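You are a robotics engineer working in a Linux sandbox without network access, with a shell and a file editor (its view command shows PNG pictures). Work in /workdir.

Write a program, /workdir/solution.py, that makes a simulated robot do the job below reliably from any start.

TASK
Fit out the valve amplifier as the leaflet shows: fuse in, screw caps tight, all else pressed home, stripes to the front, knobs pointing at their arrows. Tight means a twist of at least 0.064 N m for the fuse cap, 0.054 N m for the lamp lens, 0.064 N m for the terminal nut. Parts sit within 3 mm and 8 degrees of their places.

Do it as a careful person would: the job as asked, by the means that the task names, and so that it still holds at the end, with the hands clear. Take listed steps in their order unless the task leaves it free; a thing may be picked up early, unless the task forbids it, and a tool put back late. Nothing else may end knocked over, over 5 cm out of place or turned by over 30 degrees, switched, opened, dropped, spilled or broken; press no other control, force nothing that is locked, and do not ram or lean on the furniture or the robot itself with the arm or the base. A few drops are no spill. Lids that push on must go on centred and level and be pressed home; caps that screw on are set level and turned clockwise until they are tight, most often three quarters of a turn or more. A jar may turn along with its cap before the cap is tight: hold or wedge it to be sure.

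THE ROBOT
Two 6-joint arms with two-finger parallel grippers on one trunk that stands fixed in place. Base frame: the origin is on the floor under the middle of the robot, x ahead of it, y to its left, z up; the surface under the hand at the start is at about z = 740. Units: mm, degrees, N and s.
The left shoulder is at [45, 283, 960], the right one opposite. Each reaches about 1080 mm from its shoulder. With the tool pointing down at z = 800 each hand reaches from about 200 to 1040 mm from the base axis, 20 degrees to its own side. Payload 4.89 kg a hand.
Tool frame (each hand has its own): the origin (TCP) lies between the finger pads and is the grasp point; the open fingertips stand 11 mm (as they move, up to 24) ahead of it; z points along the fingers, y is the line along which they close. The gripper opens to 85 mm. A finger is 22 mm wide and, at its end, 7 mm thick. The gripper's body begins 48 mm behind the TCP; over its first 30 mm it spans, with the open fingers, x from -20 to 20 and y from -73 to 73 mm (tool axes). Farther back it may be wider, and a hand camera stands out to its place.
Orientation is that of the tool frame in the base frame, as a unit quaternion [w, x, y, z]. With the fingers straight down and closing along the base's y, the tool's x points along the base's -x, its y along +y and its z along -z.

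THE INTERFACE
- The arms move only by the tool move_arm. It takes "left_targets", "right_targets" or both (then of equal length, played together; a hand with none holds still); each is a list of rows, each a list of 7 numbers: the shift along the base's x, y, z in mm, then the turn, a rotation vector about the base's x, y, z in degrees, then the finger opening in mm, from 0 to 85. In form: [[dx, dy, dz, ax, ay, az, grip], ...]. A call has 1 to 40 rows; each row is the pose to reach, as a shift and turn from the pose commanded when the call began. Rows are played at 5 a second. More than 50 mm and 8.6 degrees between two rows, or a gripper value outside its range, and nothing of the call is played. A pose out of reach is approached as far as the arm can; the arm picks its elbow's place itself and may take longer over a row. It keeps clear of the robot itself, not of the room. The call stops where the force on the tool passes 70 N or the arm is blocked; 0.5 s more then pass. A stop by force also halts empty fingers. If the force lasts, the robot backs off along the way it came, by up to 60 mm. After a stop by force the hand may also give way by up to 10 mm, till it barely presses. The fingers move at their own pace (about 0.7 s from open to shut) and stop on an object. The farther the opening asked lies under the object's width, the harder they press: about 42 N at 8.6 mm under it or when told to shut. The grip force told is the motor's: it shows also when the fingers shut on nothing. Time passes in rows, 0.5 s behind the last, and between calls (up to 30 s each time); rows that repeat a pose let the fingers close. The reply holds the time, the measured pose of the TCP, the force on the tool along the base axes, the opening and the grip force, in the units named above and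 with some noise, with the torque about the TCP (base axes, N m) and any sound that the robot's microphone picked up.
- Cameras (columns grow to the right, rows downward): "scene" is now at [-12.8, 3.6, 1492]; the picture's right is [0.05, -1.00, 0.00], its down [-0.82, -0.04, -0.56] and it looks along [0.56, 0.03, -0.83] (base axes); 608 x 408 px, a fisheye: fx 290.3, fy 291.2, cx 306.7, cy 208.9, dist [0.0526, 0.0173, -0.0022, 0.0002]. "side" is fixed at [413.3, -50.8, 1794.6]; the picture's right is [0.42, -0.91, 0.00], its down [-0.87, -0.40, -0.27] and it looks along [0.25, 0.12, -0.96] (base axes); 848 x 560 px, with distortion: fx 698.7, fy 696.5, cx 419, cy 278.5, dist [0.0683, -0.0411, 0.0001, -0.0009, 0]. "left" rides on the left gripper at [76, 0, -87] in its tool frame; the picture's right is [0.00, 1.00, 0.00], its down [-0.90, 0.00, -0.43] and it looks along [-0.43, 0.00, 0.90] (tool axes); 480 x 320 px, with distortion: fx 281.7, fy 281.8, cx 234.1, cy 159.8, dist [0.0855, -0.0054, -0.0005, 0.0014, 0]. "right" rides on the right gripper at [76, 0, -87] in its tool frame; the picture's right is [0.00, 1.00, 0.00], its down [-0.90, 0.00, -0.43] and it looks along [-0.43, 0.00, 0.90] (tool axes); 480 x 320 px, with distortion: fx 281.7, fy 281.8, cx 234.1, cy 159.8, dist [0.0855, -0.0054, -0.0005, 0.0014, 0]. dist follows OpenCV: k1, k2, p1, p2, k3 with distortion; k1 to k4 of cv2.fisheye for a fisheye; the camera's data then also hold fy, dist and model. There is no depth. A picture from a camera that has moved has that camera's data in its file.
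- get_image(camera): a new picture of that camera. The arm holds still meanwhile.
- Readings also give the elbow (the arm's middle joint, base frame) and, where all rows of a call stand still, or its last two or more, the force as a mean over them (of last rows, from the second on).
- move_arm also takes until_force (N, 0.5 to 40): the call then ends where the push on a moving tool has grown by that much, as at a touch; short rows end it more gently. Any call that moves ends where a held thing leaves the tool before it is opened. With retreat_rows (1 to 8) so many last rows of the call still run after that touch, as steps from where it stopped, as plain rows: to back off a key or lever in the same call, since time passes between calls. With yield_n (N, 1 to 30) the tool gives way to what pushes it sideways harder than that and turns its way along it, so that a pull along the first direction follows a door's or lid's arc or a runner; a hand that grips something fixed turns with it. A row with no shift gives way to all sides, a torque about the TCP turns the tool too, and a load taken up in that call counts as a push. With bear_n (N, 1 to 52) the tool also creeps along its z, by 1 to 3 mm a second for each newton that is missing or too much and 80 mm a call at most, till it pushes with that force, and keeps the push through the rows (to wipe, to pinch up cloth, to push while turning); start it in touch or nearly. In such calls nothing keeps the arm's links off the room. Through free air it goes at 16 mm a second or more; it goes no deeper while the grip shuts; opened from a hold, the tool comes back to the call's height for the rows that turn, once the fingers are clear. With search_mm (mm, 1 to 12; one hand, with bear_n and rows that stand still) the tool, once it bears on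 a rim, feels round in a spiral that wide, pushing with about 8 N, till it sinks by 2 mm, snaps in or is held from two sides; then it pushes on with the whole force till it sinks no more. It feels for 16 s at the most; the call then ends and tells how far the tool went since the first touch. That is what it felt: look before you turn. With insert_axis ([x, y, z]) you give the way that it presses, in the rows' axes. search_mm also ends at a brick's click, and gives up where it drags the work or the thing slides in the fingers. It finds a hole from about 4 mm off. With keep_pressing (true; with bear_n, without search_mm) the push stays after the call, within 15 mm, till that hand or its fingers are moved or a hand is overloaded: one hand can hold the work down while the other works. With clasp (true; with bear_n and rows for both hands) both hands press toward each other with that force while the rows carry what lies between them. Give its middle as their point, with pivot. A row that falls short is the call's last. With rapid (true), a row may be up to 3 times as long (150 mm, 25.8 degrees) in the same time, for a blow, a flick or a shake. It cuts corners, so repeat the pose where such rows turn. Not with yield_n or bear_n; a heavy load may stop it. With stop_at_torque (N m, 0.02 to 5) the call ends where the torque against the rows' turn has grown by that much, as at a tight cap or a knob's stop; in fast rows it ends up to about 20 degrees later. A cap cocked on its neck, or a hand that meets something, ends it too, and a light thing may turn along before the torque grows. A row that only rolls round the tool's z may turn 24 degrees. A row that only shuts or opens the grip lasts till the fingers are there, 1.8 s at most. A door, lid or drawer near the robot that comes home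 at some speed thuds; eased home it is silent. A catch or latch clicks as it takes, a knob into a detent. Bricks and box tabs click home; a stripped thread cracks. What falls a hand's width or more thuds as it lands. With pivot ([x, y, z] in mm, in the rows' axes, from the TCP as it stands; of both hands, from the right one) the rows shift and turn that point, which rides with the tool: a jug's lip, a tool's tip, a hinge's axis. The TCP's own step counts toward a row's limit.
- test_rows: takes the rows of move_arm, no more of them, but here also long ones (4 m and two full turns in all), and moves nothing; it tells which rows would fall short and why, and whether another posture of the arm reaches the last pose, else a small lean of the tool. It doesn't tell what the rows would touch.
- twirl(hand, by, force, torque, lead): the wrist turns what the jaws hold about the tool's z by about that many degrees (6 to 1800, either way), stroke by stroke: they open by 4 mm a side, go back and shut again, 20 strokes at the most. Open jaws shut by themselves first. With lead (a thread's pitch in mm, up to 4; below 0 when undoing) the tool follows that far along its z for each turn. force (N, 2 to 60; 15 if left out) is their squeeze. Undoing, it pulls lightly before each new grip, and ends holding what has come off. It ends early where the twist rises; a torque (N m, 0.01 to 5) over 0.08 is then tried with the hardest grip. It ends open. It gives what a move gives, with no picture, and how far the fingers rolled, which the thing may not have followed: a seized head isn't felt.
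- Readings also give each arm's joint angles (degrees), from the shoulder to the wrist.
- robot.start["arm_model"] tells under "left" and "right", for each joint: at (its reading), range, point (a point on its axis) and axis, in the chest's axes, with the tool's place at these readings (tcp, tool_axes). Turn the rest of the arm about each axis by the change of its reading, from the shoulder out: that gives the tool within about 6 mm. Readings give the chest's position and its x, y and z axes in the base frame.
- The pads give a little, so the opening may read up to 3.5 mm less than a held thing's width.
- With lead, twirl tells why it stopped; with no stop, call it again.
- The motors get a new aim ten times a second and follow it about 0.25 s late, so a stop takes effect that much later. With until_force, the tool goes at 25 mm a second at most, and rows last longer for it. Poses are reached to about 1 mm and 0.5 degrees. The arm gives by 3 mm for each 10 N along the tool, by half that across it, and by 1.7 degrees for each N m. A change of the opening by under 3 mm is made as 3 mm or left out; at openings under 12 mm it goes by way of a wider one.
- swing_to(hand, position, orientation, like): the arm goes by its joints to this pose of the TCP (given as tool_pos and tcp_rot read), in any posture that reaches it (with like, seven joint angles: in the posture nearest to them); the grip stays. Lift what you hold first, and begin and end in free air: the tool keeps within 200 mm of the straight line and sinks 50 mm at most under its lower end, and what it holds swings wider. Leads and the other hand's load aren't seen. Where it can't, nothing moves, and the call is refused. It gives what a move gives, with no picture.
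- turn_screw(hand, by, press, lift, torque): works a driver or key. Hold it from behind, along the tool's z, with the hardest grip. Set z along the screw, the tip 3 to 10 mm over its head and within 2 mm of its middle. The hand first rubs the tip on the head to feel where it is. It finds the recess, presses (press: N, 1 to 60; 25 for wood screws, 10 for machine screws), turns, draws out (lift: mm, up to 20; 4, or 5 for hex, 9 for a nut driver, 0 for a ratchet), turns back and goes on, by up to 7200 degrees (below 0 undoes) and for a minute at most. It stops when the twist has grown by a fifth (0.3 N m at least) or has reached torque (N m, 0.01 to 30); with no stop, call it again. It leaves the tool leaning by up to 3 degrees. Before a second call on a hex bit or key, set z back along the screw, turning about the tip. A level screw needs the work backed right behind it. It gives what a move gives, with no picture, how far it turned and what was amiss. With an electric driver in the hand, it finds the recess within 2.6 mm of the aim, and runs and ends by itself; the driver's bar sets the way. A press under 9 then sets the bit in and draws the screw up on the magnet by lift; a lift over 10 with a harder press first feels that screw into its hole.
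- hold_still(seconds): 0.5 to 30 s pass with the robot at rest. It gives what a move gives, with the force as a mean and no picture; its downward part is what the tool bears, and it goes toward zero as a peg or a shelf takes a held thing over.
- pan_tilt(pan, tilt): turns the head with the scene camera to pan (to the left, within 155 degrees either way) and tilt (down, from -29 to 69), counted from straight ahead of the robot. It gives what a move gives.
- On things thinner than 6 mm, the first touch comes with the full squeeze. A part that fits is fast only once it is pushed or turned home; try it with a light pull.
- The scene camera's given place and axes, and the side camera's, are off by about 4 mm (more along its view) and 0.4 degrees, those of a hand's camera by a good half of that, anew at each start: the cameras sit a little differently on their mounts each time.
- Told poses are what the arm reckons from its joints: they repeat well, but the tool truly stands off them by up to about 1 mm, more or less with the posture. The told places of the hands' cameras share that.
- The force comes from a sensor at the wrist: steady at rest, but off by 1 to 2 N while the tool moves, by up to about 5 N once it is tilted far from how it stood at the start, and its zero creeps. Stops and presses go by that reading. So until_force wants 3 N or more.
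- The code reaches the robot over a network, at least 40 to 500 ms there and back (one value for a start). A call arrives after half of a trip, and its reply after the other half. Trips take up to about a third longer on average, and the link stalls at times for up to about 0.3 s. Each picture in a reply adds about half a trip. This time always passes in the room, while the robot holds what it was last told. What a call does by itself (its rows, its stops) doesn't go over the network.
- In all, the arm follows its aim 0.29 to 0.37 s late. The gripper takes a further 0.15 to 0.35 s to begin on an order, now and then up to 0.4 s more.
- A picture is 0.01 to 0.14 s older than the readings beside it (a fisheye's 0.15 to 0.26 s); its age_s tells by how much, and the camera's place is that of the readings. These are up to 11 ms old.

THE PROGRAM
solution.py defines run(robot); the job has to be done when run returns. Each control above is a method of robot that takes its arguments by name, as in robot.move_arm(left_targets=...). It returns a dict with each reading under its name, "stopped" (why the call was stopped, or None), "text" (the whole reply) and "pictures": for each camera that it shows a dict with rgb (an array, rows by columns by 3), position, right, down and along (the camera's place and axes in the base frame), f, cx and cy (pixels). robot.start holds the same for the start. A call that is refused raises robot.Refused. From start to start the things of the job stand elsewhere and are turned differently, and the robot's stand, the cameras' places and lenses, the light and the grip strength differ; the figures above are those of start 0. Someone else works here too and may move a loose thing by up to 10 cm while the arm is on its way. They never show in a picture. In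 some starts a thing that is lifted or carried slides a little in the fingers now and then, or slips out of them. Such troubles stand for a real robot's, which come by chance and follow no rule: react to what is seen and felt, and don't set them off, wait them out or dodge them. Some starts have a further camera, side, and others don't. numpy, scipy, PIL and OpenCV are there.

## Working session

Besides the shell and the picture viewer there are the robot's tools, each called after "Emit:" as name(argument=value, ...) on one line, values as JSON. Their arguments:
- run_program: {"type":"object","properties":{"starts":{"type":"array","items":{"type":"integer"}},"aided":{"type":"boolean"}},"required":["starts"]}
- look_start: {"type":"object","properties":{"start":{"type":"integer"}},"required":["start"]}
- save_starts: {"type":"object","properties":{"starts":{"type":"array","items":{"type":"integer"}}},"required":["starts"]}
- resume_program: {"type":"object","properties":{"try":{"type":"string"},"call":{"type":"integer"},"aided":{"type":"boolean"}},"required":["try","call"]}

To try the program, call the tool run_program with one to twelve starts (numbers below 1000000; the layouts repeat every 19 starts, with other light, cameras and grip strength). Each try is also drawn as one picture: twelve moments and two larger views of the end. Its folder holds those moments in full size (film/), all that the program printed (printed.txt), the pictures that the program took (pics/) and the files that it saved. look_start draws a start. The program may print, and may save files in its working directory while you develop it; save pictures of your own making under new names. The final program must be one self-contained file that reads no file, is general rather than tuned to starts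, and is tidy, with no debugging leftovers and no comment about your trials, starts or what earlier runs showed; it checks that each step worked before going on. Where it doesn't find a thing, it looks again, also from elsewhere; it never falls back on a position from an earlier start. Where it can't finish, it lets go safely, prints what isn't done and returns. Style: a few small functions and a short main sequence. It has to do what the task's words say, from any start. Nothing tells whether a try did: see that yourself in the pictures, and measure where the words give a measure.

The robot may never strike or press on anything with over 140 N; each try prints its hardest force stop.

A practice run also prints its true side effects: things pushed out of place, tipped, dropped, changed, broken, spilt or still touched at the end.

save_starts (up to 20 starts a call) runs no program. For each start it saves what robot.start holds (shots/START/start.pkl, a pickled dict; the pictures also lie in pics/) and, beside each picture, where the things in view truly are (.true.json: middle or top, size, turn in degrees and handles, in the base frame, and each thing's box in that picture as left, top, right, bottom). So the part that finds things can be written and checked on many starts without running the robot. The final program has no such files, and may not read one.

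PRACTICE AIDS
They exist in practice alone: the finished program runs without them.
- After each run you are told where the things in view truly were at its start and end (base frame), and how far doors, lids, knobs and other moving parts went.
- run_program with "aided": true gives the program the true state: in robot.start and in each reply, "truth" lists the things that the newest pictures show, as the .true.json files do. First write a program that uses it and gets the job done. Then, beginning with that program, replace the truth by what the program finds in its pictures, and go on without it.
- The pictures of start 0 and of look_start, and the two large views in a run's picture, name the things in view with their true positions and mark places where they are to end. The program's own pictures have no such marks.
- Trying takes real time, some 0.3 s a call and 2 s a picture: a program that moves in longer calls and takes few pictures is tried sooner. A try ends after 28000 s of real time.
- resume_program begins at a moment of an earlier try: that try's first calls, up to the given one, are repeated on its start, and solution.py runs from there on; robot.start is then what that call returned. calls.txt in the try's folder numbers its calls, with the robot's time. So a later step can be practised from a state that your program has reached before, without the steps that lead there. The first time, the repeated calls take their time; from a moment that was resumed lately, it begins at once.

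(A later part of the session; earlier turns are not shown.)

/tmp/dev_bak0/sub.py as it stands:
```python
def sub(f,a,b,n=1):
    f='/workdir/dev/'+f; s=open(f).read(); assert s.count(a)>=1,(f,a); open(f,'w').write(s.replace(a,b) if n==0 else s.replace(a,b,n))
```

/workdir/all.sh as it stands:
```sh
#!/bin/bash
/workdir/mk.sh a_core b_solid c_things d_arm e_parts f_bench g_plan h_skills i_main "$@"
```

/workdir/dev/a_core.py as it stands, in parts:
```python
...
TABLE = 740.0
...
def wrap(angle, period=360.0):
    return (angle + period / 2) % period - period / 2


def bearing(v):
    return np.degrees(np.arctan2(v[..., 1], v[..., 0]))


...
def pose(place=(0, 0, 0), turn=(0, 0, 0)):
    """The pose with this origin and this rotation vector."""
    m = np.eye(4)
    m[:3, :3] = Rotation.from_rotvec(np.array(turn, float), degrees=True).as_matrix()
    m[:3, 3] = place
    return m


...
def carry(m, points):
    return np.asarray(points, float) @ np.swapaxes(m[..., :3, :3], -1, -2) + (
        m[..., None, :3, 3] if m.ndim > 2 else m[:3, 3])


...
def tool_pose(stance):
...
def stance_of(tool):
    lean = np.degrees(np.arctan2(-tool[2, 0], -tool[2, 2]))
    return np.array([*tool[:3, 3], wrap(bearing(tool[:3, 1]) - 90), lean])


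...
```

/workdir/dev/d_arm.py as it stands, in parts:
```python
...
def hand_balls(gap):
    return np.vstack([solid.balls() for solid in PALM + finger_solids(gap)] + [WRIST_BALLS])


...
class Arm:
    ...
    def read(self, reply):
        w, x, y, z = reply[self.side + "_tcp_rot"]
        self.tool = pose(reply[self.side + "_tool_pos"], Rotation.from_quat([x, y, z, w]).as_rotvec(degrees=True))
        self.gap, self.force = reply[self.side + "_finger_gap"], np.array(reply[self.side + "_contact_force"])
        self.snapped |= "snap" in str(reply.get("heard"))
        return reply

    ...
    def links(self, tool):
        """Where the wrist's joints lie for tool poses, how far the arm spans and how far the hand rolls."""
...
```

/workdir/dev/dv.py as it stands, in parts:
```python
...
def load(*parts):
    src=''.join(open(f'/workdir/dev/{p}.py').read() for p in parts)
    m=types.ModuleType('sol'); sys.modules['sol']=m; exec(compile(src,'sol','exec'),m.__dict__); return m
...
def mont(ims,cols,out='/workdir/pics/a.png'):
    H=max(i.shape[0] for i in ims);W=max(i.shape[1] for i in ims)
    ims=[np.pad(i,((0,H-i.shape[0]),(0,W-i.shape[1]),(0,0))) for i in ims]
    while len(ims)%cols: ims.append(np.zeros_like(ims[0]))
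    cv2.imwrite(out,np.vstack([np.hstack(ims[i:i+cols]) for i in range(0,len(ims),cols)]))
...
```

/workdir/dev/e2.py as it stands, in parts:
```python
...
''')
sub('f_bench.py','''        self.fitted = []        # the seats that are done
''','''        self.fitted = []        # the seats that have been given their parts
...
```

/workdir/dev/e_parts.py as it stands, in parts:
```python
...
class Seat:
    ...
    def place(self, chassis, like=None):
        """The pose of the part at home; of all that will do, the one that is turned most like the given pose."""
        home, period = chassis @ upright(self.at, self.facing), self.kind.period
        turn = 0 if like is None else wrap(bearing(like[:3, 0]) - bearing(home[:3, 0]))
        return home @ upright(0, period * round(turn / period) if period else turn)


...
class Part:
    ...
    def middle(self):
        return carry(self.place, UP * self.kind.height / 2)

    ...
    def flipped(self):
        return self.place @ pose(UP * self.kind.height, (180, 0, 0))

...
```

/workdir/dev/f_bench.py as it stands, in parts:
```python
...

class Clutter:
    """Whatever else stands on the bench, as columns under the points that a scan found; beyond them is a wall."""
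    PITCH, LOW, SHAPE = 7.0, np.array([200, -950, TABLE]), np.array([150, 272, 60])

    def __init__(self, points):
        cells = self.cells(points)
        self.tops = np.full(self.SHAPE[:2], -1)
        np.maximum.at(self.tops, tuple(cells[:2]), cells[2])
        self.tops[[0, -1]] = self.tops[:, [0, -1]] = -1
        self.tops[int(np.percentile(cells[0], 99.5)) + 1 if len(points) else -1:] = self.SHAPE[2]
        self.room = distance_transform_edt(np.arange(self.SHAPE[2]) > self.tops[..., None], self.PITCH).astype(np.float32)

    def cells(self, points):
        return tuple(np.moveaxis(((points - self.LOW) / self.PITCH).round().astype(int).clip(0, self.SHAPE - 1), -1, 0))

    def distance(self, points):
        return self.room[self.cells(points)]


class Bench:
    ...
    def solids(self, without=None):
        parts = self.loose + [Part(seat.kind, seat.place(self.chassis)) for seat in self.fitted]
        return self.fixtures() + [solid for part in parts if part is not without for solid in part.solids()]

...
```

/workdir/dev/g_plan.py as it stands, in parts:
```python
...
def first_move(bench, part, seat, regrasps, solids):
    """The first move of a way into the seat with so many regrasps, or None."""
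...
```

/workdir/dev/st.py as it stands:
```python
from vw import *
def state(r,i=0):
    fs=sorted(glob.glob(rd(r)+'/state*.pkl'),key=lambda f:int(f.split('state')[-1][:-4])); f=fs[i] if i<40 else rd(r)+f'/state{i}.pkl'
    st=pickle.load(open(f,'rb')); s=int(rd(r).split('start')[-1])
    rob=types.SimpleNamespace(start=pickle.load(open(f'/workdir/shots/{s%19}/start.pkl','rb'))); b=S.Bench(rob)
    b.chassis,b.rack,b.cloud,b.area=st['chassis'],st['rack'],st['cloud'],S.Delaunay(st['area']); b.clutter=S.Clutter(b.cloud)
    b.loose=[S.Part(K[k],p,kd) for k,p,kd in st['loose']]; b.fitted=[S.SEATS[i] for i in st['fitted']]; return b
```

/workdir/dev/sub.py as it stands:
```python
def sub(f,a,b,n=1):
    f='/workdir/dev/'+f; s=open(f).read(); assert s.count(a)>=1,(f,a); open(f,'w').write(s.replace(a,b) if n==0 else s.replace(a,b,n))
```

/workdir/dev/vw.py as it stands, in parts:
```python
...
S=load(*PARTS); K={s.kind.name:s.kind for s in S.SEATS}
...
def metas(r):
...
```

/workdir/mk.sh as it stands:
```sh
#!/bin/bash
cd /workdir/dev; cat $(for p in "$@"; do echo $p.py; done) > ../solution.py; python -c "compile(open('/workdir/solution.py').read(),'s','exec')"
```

View /workdir/runs/026_start40/pics/000_side.png

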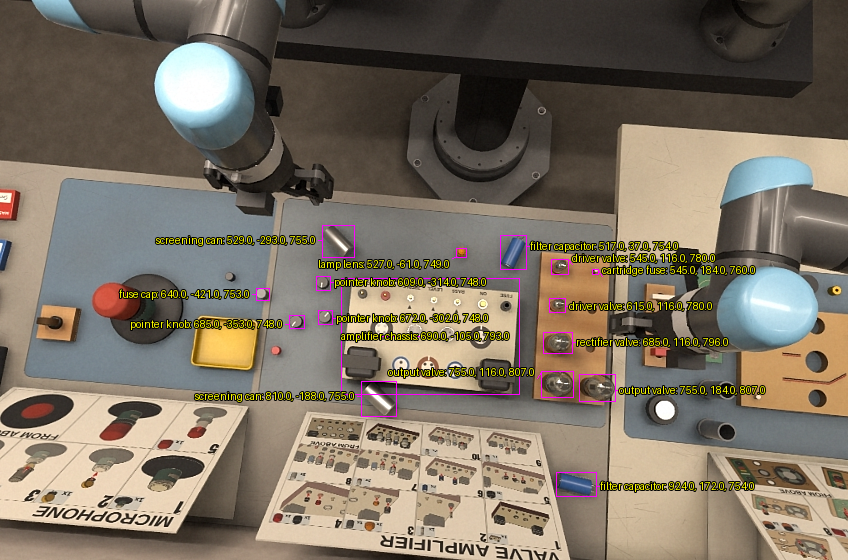

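```bash
cd /workdir/dev; cat > t38.py <<'E'
from st import *
from scipy.spatial.transform import Rotation as R
def mx(b,arm,tool,gap):
    balls=S.hand_balls(gap); P=np.vstack([S.carry(tool,balls[:,:3]),arm.links(tool)[0]]); r=np.r_[balls[:,3],60,60,65]
    e=P[:,0]+r; i=e.argmax(); return e[i].round(),P[i].round(),r[i].round(), 'links',(P[-3:,0]+r[-3:]).round(),'cam',e[:-7].max().round(), np.percentile(b.cloud[:,0],[99.5,99.9]).round()
for s,pos,q in ((39,[808.7,347.4,940.6],[-0.211,-0.227,0.95,-0.05]),(41,[825.8,381.1,943.4],[-0.142,0.001,0.99,0.0])):
    b=state(f'25:{s}',0); t=S.pose(pos,R.from_quat([*q[1:],q[0]]).as_rotvec(degrees=True)); print(s,S.stance_of(t),mx(b,b.arms[0],t,41))
b=state('25:40',0); t=S.tool_pose([924.1,171.7,769.5,-97.8,15]); print(mx(b,b.arms[0],t,41))
for s in (38,39,40,41,46,52,53,56):
    b=state(f'25:{s}',0); M=metas(f'25:{s}'); print(s,max((mx(b,b.arms[m['side']=='right'],m['tool'],round(m['gap'])) for m in M.values()),key=lambda x:x[0]))
c=b.cloud; f=c[c[:,0]>np.percentile(c[:,0],99)]; print(np.percentile(f[:,1],[0,10,50,90,100]),np.percentile(f[:,2],[0,10,50,90,100]))
E
python t38.py | sed 's/np.float64//g;s/array//g'
```

```text
39 [808.7  347.4  940.6   26.87 -25.03] ((960.0), ([ 900.,  394., 1160.]), (60.0), 'links', ([869., 861., 857.]), 'cam', (902.0), ([934., 942.]))
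41 [825.8  381.1  943.4   -0.11 -16.33] ((954.0), ([ 894.,  381., 1176.]), (60.0), 'links', ([858., 851., 848.]), 'cam', (912.0), ([942., 946.]))
((996.0), ([983., 182., 816.]), (14.0), 'links', ([893., 897., 906.]), 'cam', (996.0), ([993., 998.]))
38 ((999.0), ([ 989., -158.,  857.]), (10.0), 'links', ([884., 890., 901.]), 'cam', (999.0), ([1037., 1042.]))
39 ((926.0), ([ 916.,  346., 1049.]), (10.0), 'links', ([811., 806., 805.]), 'cam', (926.0), ([934., 942.]))
40 ((1000.0), ([990., 200., 853.]), (10.0), 'links', ([884., 883., 886.]), 'cam', (1000.0), ([993., 998.]))
41 ((973.0), ([ 913.,  455., 1023.]), (60.0), 'links', ([881., 868., 860.]), 'cam', (944.0), ([942., 946.]))
46 ((926.0), ([ 916.,  346., 1049.]), (10.0), 'links', ([812., 806., 806.]), 'cam', (926.0), ([991., 996.]))
52 ((926.0), ([ 916.,  353., 1048.]), (10.0), 'links', ([811., 806., 805.]), 'cam', (926.0), ([ 997., 1002.]))
53 ((926.0), ([ 916., -346., 1048.]), (10.0), 'links', ([812., 806., 806.]), 'cam', (926.0), ([939., 946.]))
56 ((1038.0), ([1024., -270.,  841.]), (14.0), 'links', ([926., 927., 933.]), 'cam', (1038.0), ([1091., 1096.]))
[-523.72 -472.21 -164.45  636.74  738.52] [ 975.19  986.41  999.6  1003.   1007.95]
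```

```bash
cd /workdir/dev; cat > t39.py <<'E'
from dv import *
ims=[cv2.resize(cv2.imread(f'/workdir/shots/{s}/pics/000_scene.png'),None,fx=1.25,fy=1.25) for s in (1,3)]
fs=sorted(glob.glob('/workdir/runs/025_start41/film/*')); print(fs)
ims+=[cv2.resize(cv2.imread(f),(760,510)) for f in fs[-2:]]
mont(ims,2)
E
python t39.py
```

```text
['/workdir/runs/025_start41/film/00_0s.png', '/workdir/runs/025_start41/film/01_40s.png', '/workdir/runs/025_start41/film/02_89s.png', '/workdir/runs/025_start41/film/03_139s.png', '/workdir/runs/025_start41/film/04_205s.png', '/workdir/runs/025_start41/film/05_363s.png', '/workdir/runs/025_start41/film/06_634s.png', '/workdir/runs/025_start41/film/07_1074s.png', '/workdir/runs/025_start41/film/08_1273s.png', '/workdir/runs/025_start41/film/09_1490s.png', '/workdir/runs/025_start41/film/10_1841s.png', '/workdir/runs/025_start41/film/11_2111s.png']
```

View /workdir/pics/a.png

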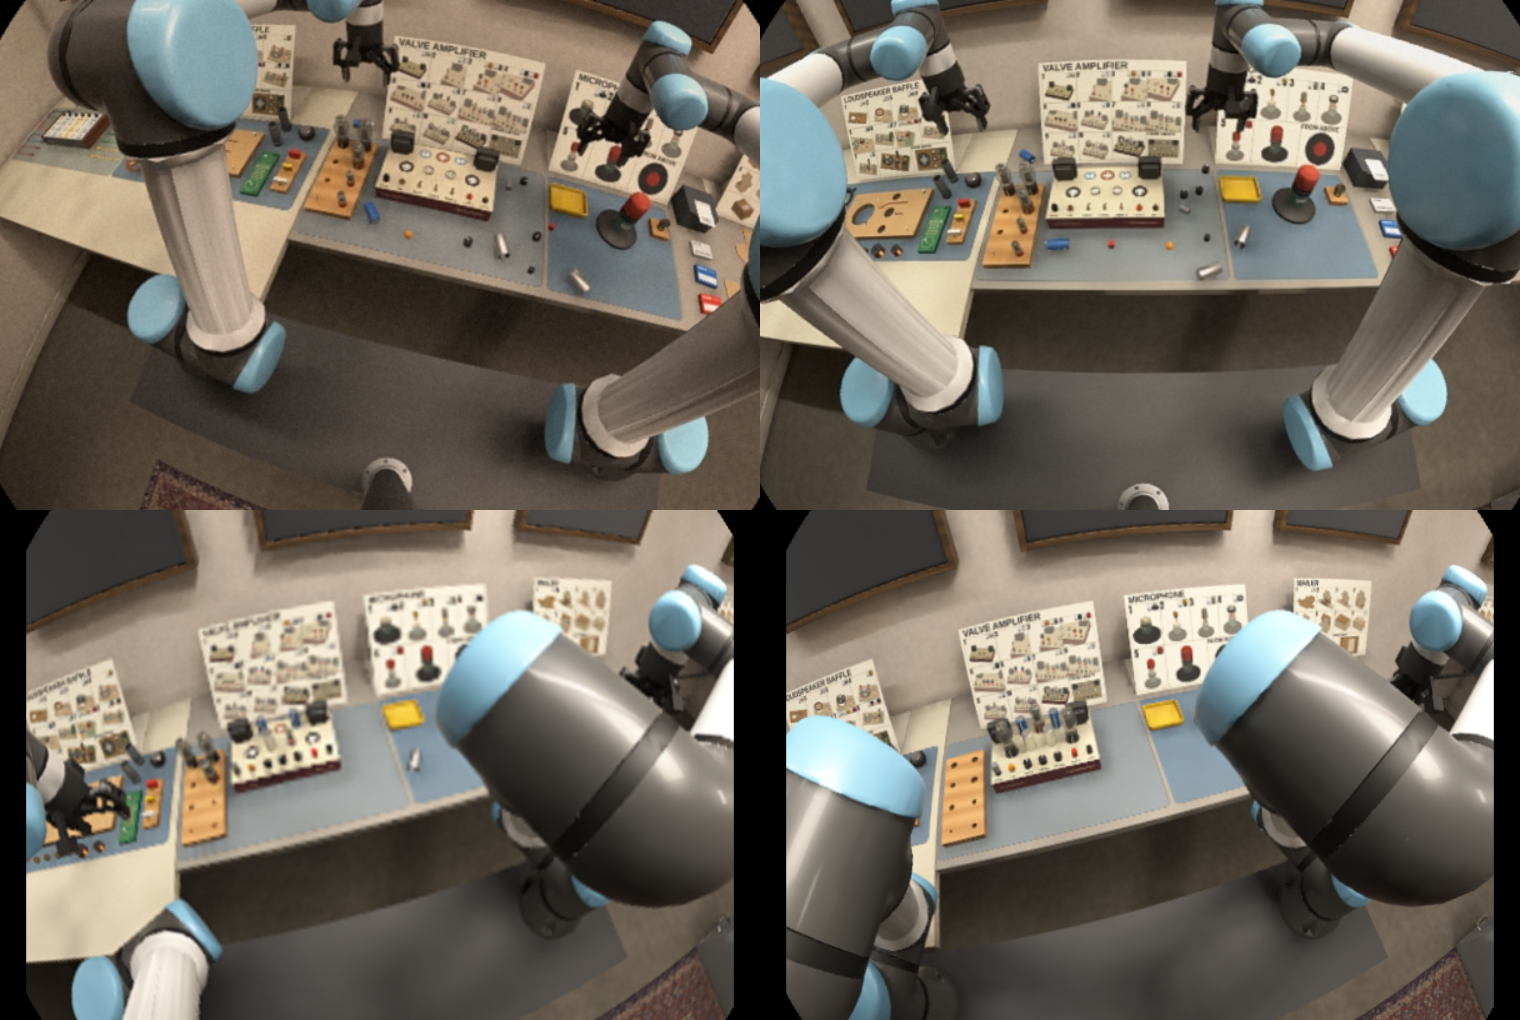

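```bash
cd /workdir/dev; cat > t39.py <<'E'
from dv import *
ims=[]
for s,wall in ((3,942),(1,934)):
    im=cv2.imread(f'/workdir/shots/{s}/pics/000_scene.png'); c=json.load(open(f'/workdir/shots/{s}/pics/000_scene.json'))
    R=np.array([c['right'],c['down'],c['along']]); K=np.array([[c['f'],0,c['cx']],[0,c['fy'],c['cy']],[0,0,1]])
    def pr(P): return cv2.fisheye.projectPoints(((P-c['position'])@R.T)[None].astype(float),np.zeros(3),np.zeros(3),K,np.array(c['dist']))[0][0]
    sc=2.6; im=cv2.resize(im,None,fx=sc,fy=sc,interpolation=cv2.INTER_CUBIC)
    for dx,col in ((0,(0,0,255)),(30,(0,255,0)),(60,(255,0,0))):
        for u in pr(np.array([[wall+dx,y,740] for y in range(-500,600,25)])): cv2.circle(im,tuple(((u+.5)*sc).astype(int)),1,col,-1)
    for z,col in ((1150,(0,0,255)),(1200,(0,255,0)),(1250,(255,0,0))):
        for u in pr(np.array([[wall+15,y,z] for y in range(-900,900,25)])): cv2.circle(im,tuple(((u+.5)*sc).astype(int)),2,col,-1)
    ims.append(im[:450])
mont(ims,1)
E
python t39.py
```

```text
(no output)
```

View /workdir/pics/a.png

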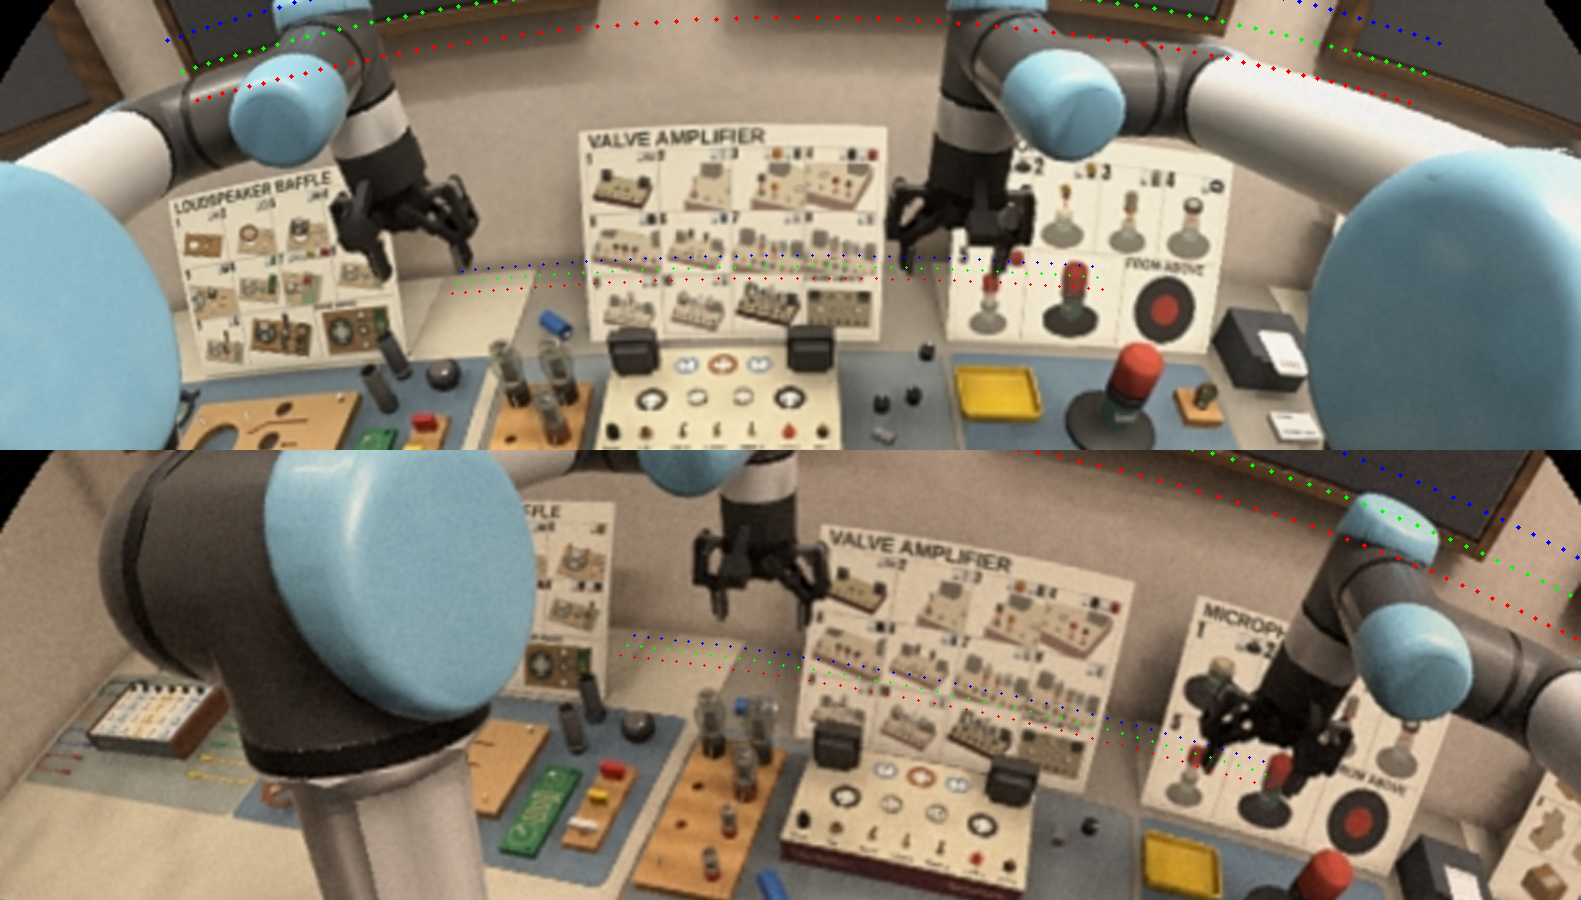

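```bash
cd /workdir/dev; cat > e3.py <<'E'
from sub import sub
def cut(f,a,b,new):
    s=open(f).read(); i=s.index(a); j=s.index(b,i) if b else len(s); open(f,'w').write(s[:i]+new+s[j:])
cut('f_bench.py','class Clutter','    def cells','''class Clutter:
    """Whatever else stands on the bench, as columns under the points that a scan found.

    Just behind the farthest of them a wall is reckoned with, and things that may hang on it.
    """
    PITCH, LOW, SHAPE = 7.0, np.array([200, -950, TABLE]), np.array([150, 272, 60])

    def __init__(self, points):
        x, y, z = self.cells(points)
        tops = np.full(self.SHAPE[:2], -1)
        np.maximum.at(tops, (x, y), z)
        tops[[0, -1]] = tops[:, [0, -1]] = -1
        free = np.arange(self.SHAPE[2]) > tops[..., None]
        far = int(np.percentile(x, 99.5)) if len(x) else self.SHAPE[0] - 1
        free[far + 5:] = free[far:, :, -4:] = False
        self.room = distance_transform_edt(free, self.PITCH).astype(np.float32)

''')
E
python e3.py; grep -n "tops" *.py | grep -v "^f_bench\|^e[0-9]" | head -3; cat > t40.py <<'E'
from st import *
import time
def plan(B):
    o=[]
    for seat in S.SEATS:
        if seat in B.fitted: continue
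        tag=seat.kind.name.split()[-1][:3]+':'
        cands=[p for p in B.loose if p.kind is seat.kind]
        if not cands: o.append(tag+'NONE'); continue
        p=min(cands,key=lambda p:(p.lies,p.middle[0]))
        if FLIP and p.lies: p.place=p.flipped()
        for it in range(4):
            for d in range(3):
                mv=S.first_move(B,p,seat,d,B.solids(p))
                if mv: break
            if not mv: tag+=f'FAIL{p.middle[:2].round()}'; break
            if d or mv.cost>18.5 or abs(mv.pick[4])>0: tag+=f"{mv.arm.side[0]}{d}({mv.pick[4]:.0f},c{mv.cost:.0f}{',ax' if mv.width>45 else ''}{',sk' if p.lies and abs(S.wrap(mv.pick[3]-S.bearing(p.place[:3,2]),90))>5 else ''})"
            B.active=mv.arm
            if d==0: break
            p.keyed=p.keyed and not p.lies; p.place=mv.target
            if not p.lies and p.kind.mark and not p.keyed: p.place=p.place@S.pose(turn=(0,0,np.random.choice([90,-90]))); p.keyed=True
        B.loose.remove(p); B.fitted.append(seat)
        if tag[-1]!=':': o.append(tag)
    return o
if __name__=='__main__':
  for r in sys.argv[1:]:
    for FLIP in (0,1):
        T=time.time(); print(r,*plan(state(r,0)),f'{time.time()-T:.0f}s',flush=True)
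E
python t40.py 25:38 25:39 25:40 25:41 25:53
```

```text
h_skills.py:142:    rolled = stops = 0
h_skills.py:146:        stops = stops + 1 if "torque" in (reply["stopped"] or "") else 0
h_skills.py:148:        if stops == 2:
25:38 cap:l1(-25,c14) cap:l2(0,c10)l1(-55,c11) can:l1(25,c11) can:r2(30,c20,ax)r1(-35,c23) 31s
25:38 cap:l1(45,c13) cap:r1(-35,c21) can:r1(-55,c12) can:r2(30,c19,ax)r1(25,c15) 23s
25:39 cap:r2(30,c18)r1(-45,c13) cap:r2(0,c8)l1(-35,c13) cap:l1(-55,c11) can:l1(25,c11) can:l1(-35,c17) 43s
25:39 cap:r2(30,c18)r1(35,c13) cap:l1(45,c13) cap:l2(0,c8)l1(-45,c12) can:l2(0,c7)l1(25,c11) can:l1(25,c11) 58s
25:40 cap:r1(45,c12) cap:l1(-35,c14) can:r1(-35,c11) can:r2(-10,c21,sk)r1(-35,c11) 24s
25:40 cap:l1(-25,c15) cap:l2(0,c11)l1(-35,c12) can:r1(25,c11) can:r2(-10,c21,sk)r1(25,c11) 31s
25:41 cap:l2(35,c16)l1(-55,c12) kno:r0(-8,c15) cap:l1(35,c15) cap:l1(25,c16) can:l1(25,c11) can:l1(25,c11) 53s
25:41 cap:l1(-45,c12) kno:r0(-8,c15) cap:l1(25,c21) cap:l2(15,c12,ax)l1(-35,c12) can:l1(-35,c11) can:r1(25,c15) 34s
25:53 cap:r1(-55,c12) cap:r2(0,c10,ax)l1(25,c15) cap:FAIL[681. 102.] can:r1(-35,c15) can:r2(0,c10,ax)r1(-35,c11) 36s
25:53 cap:r2(-35,c16)r1(-55,c12) cap:r2(0,c10,ax)l1(25,c15) cap:FAIL[681. 102.] can:r1(25,c12) can:r2(0,c10,ax)r1(25,c11) 58s
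```

```bash
cd /workdir/dev; echo '{"troubles":3}' > cfg.json; /workdir/all.sh z_dev; python -c "import ast;ast.parse(open('/workdir/solution.py').read())"
```

```text
(no output)
```

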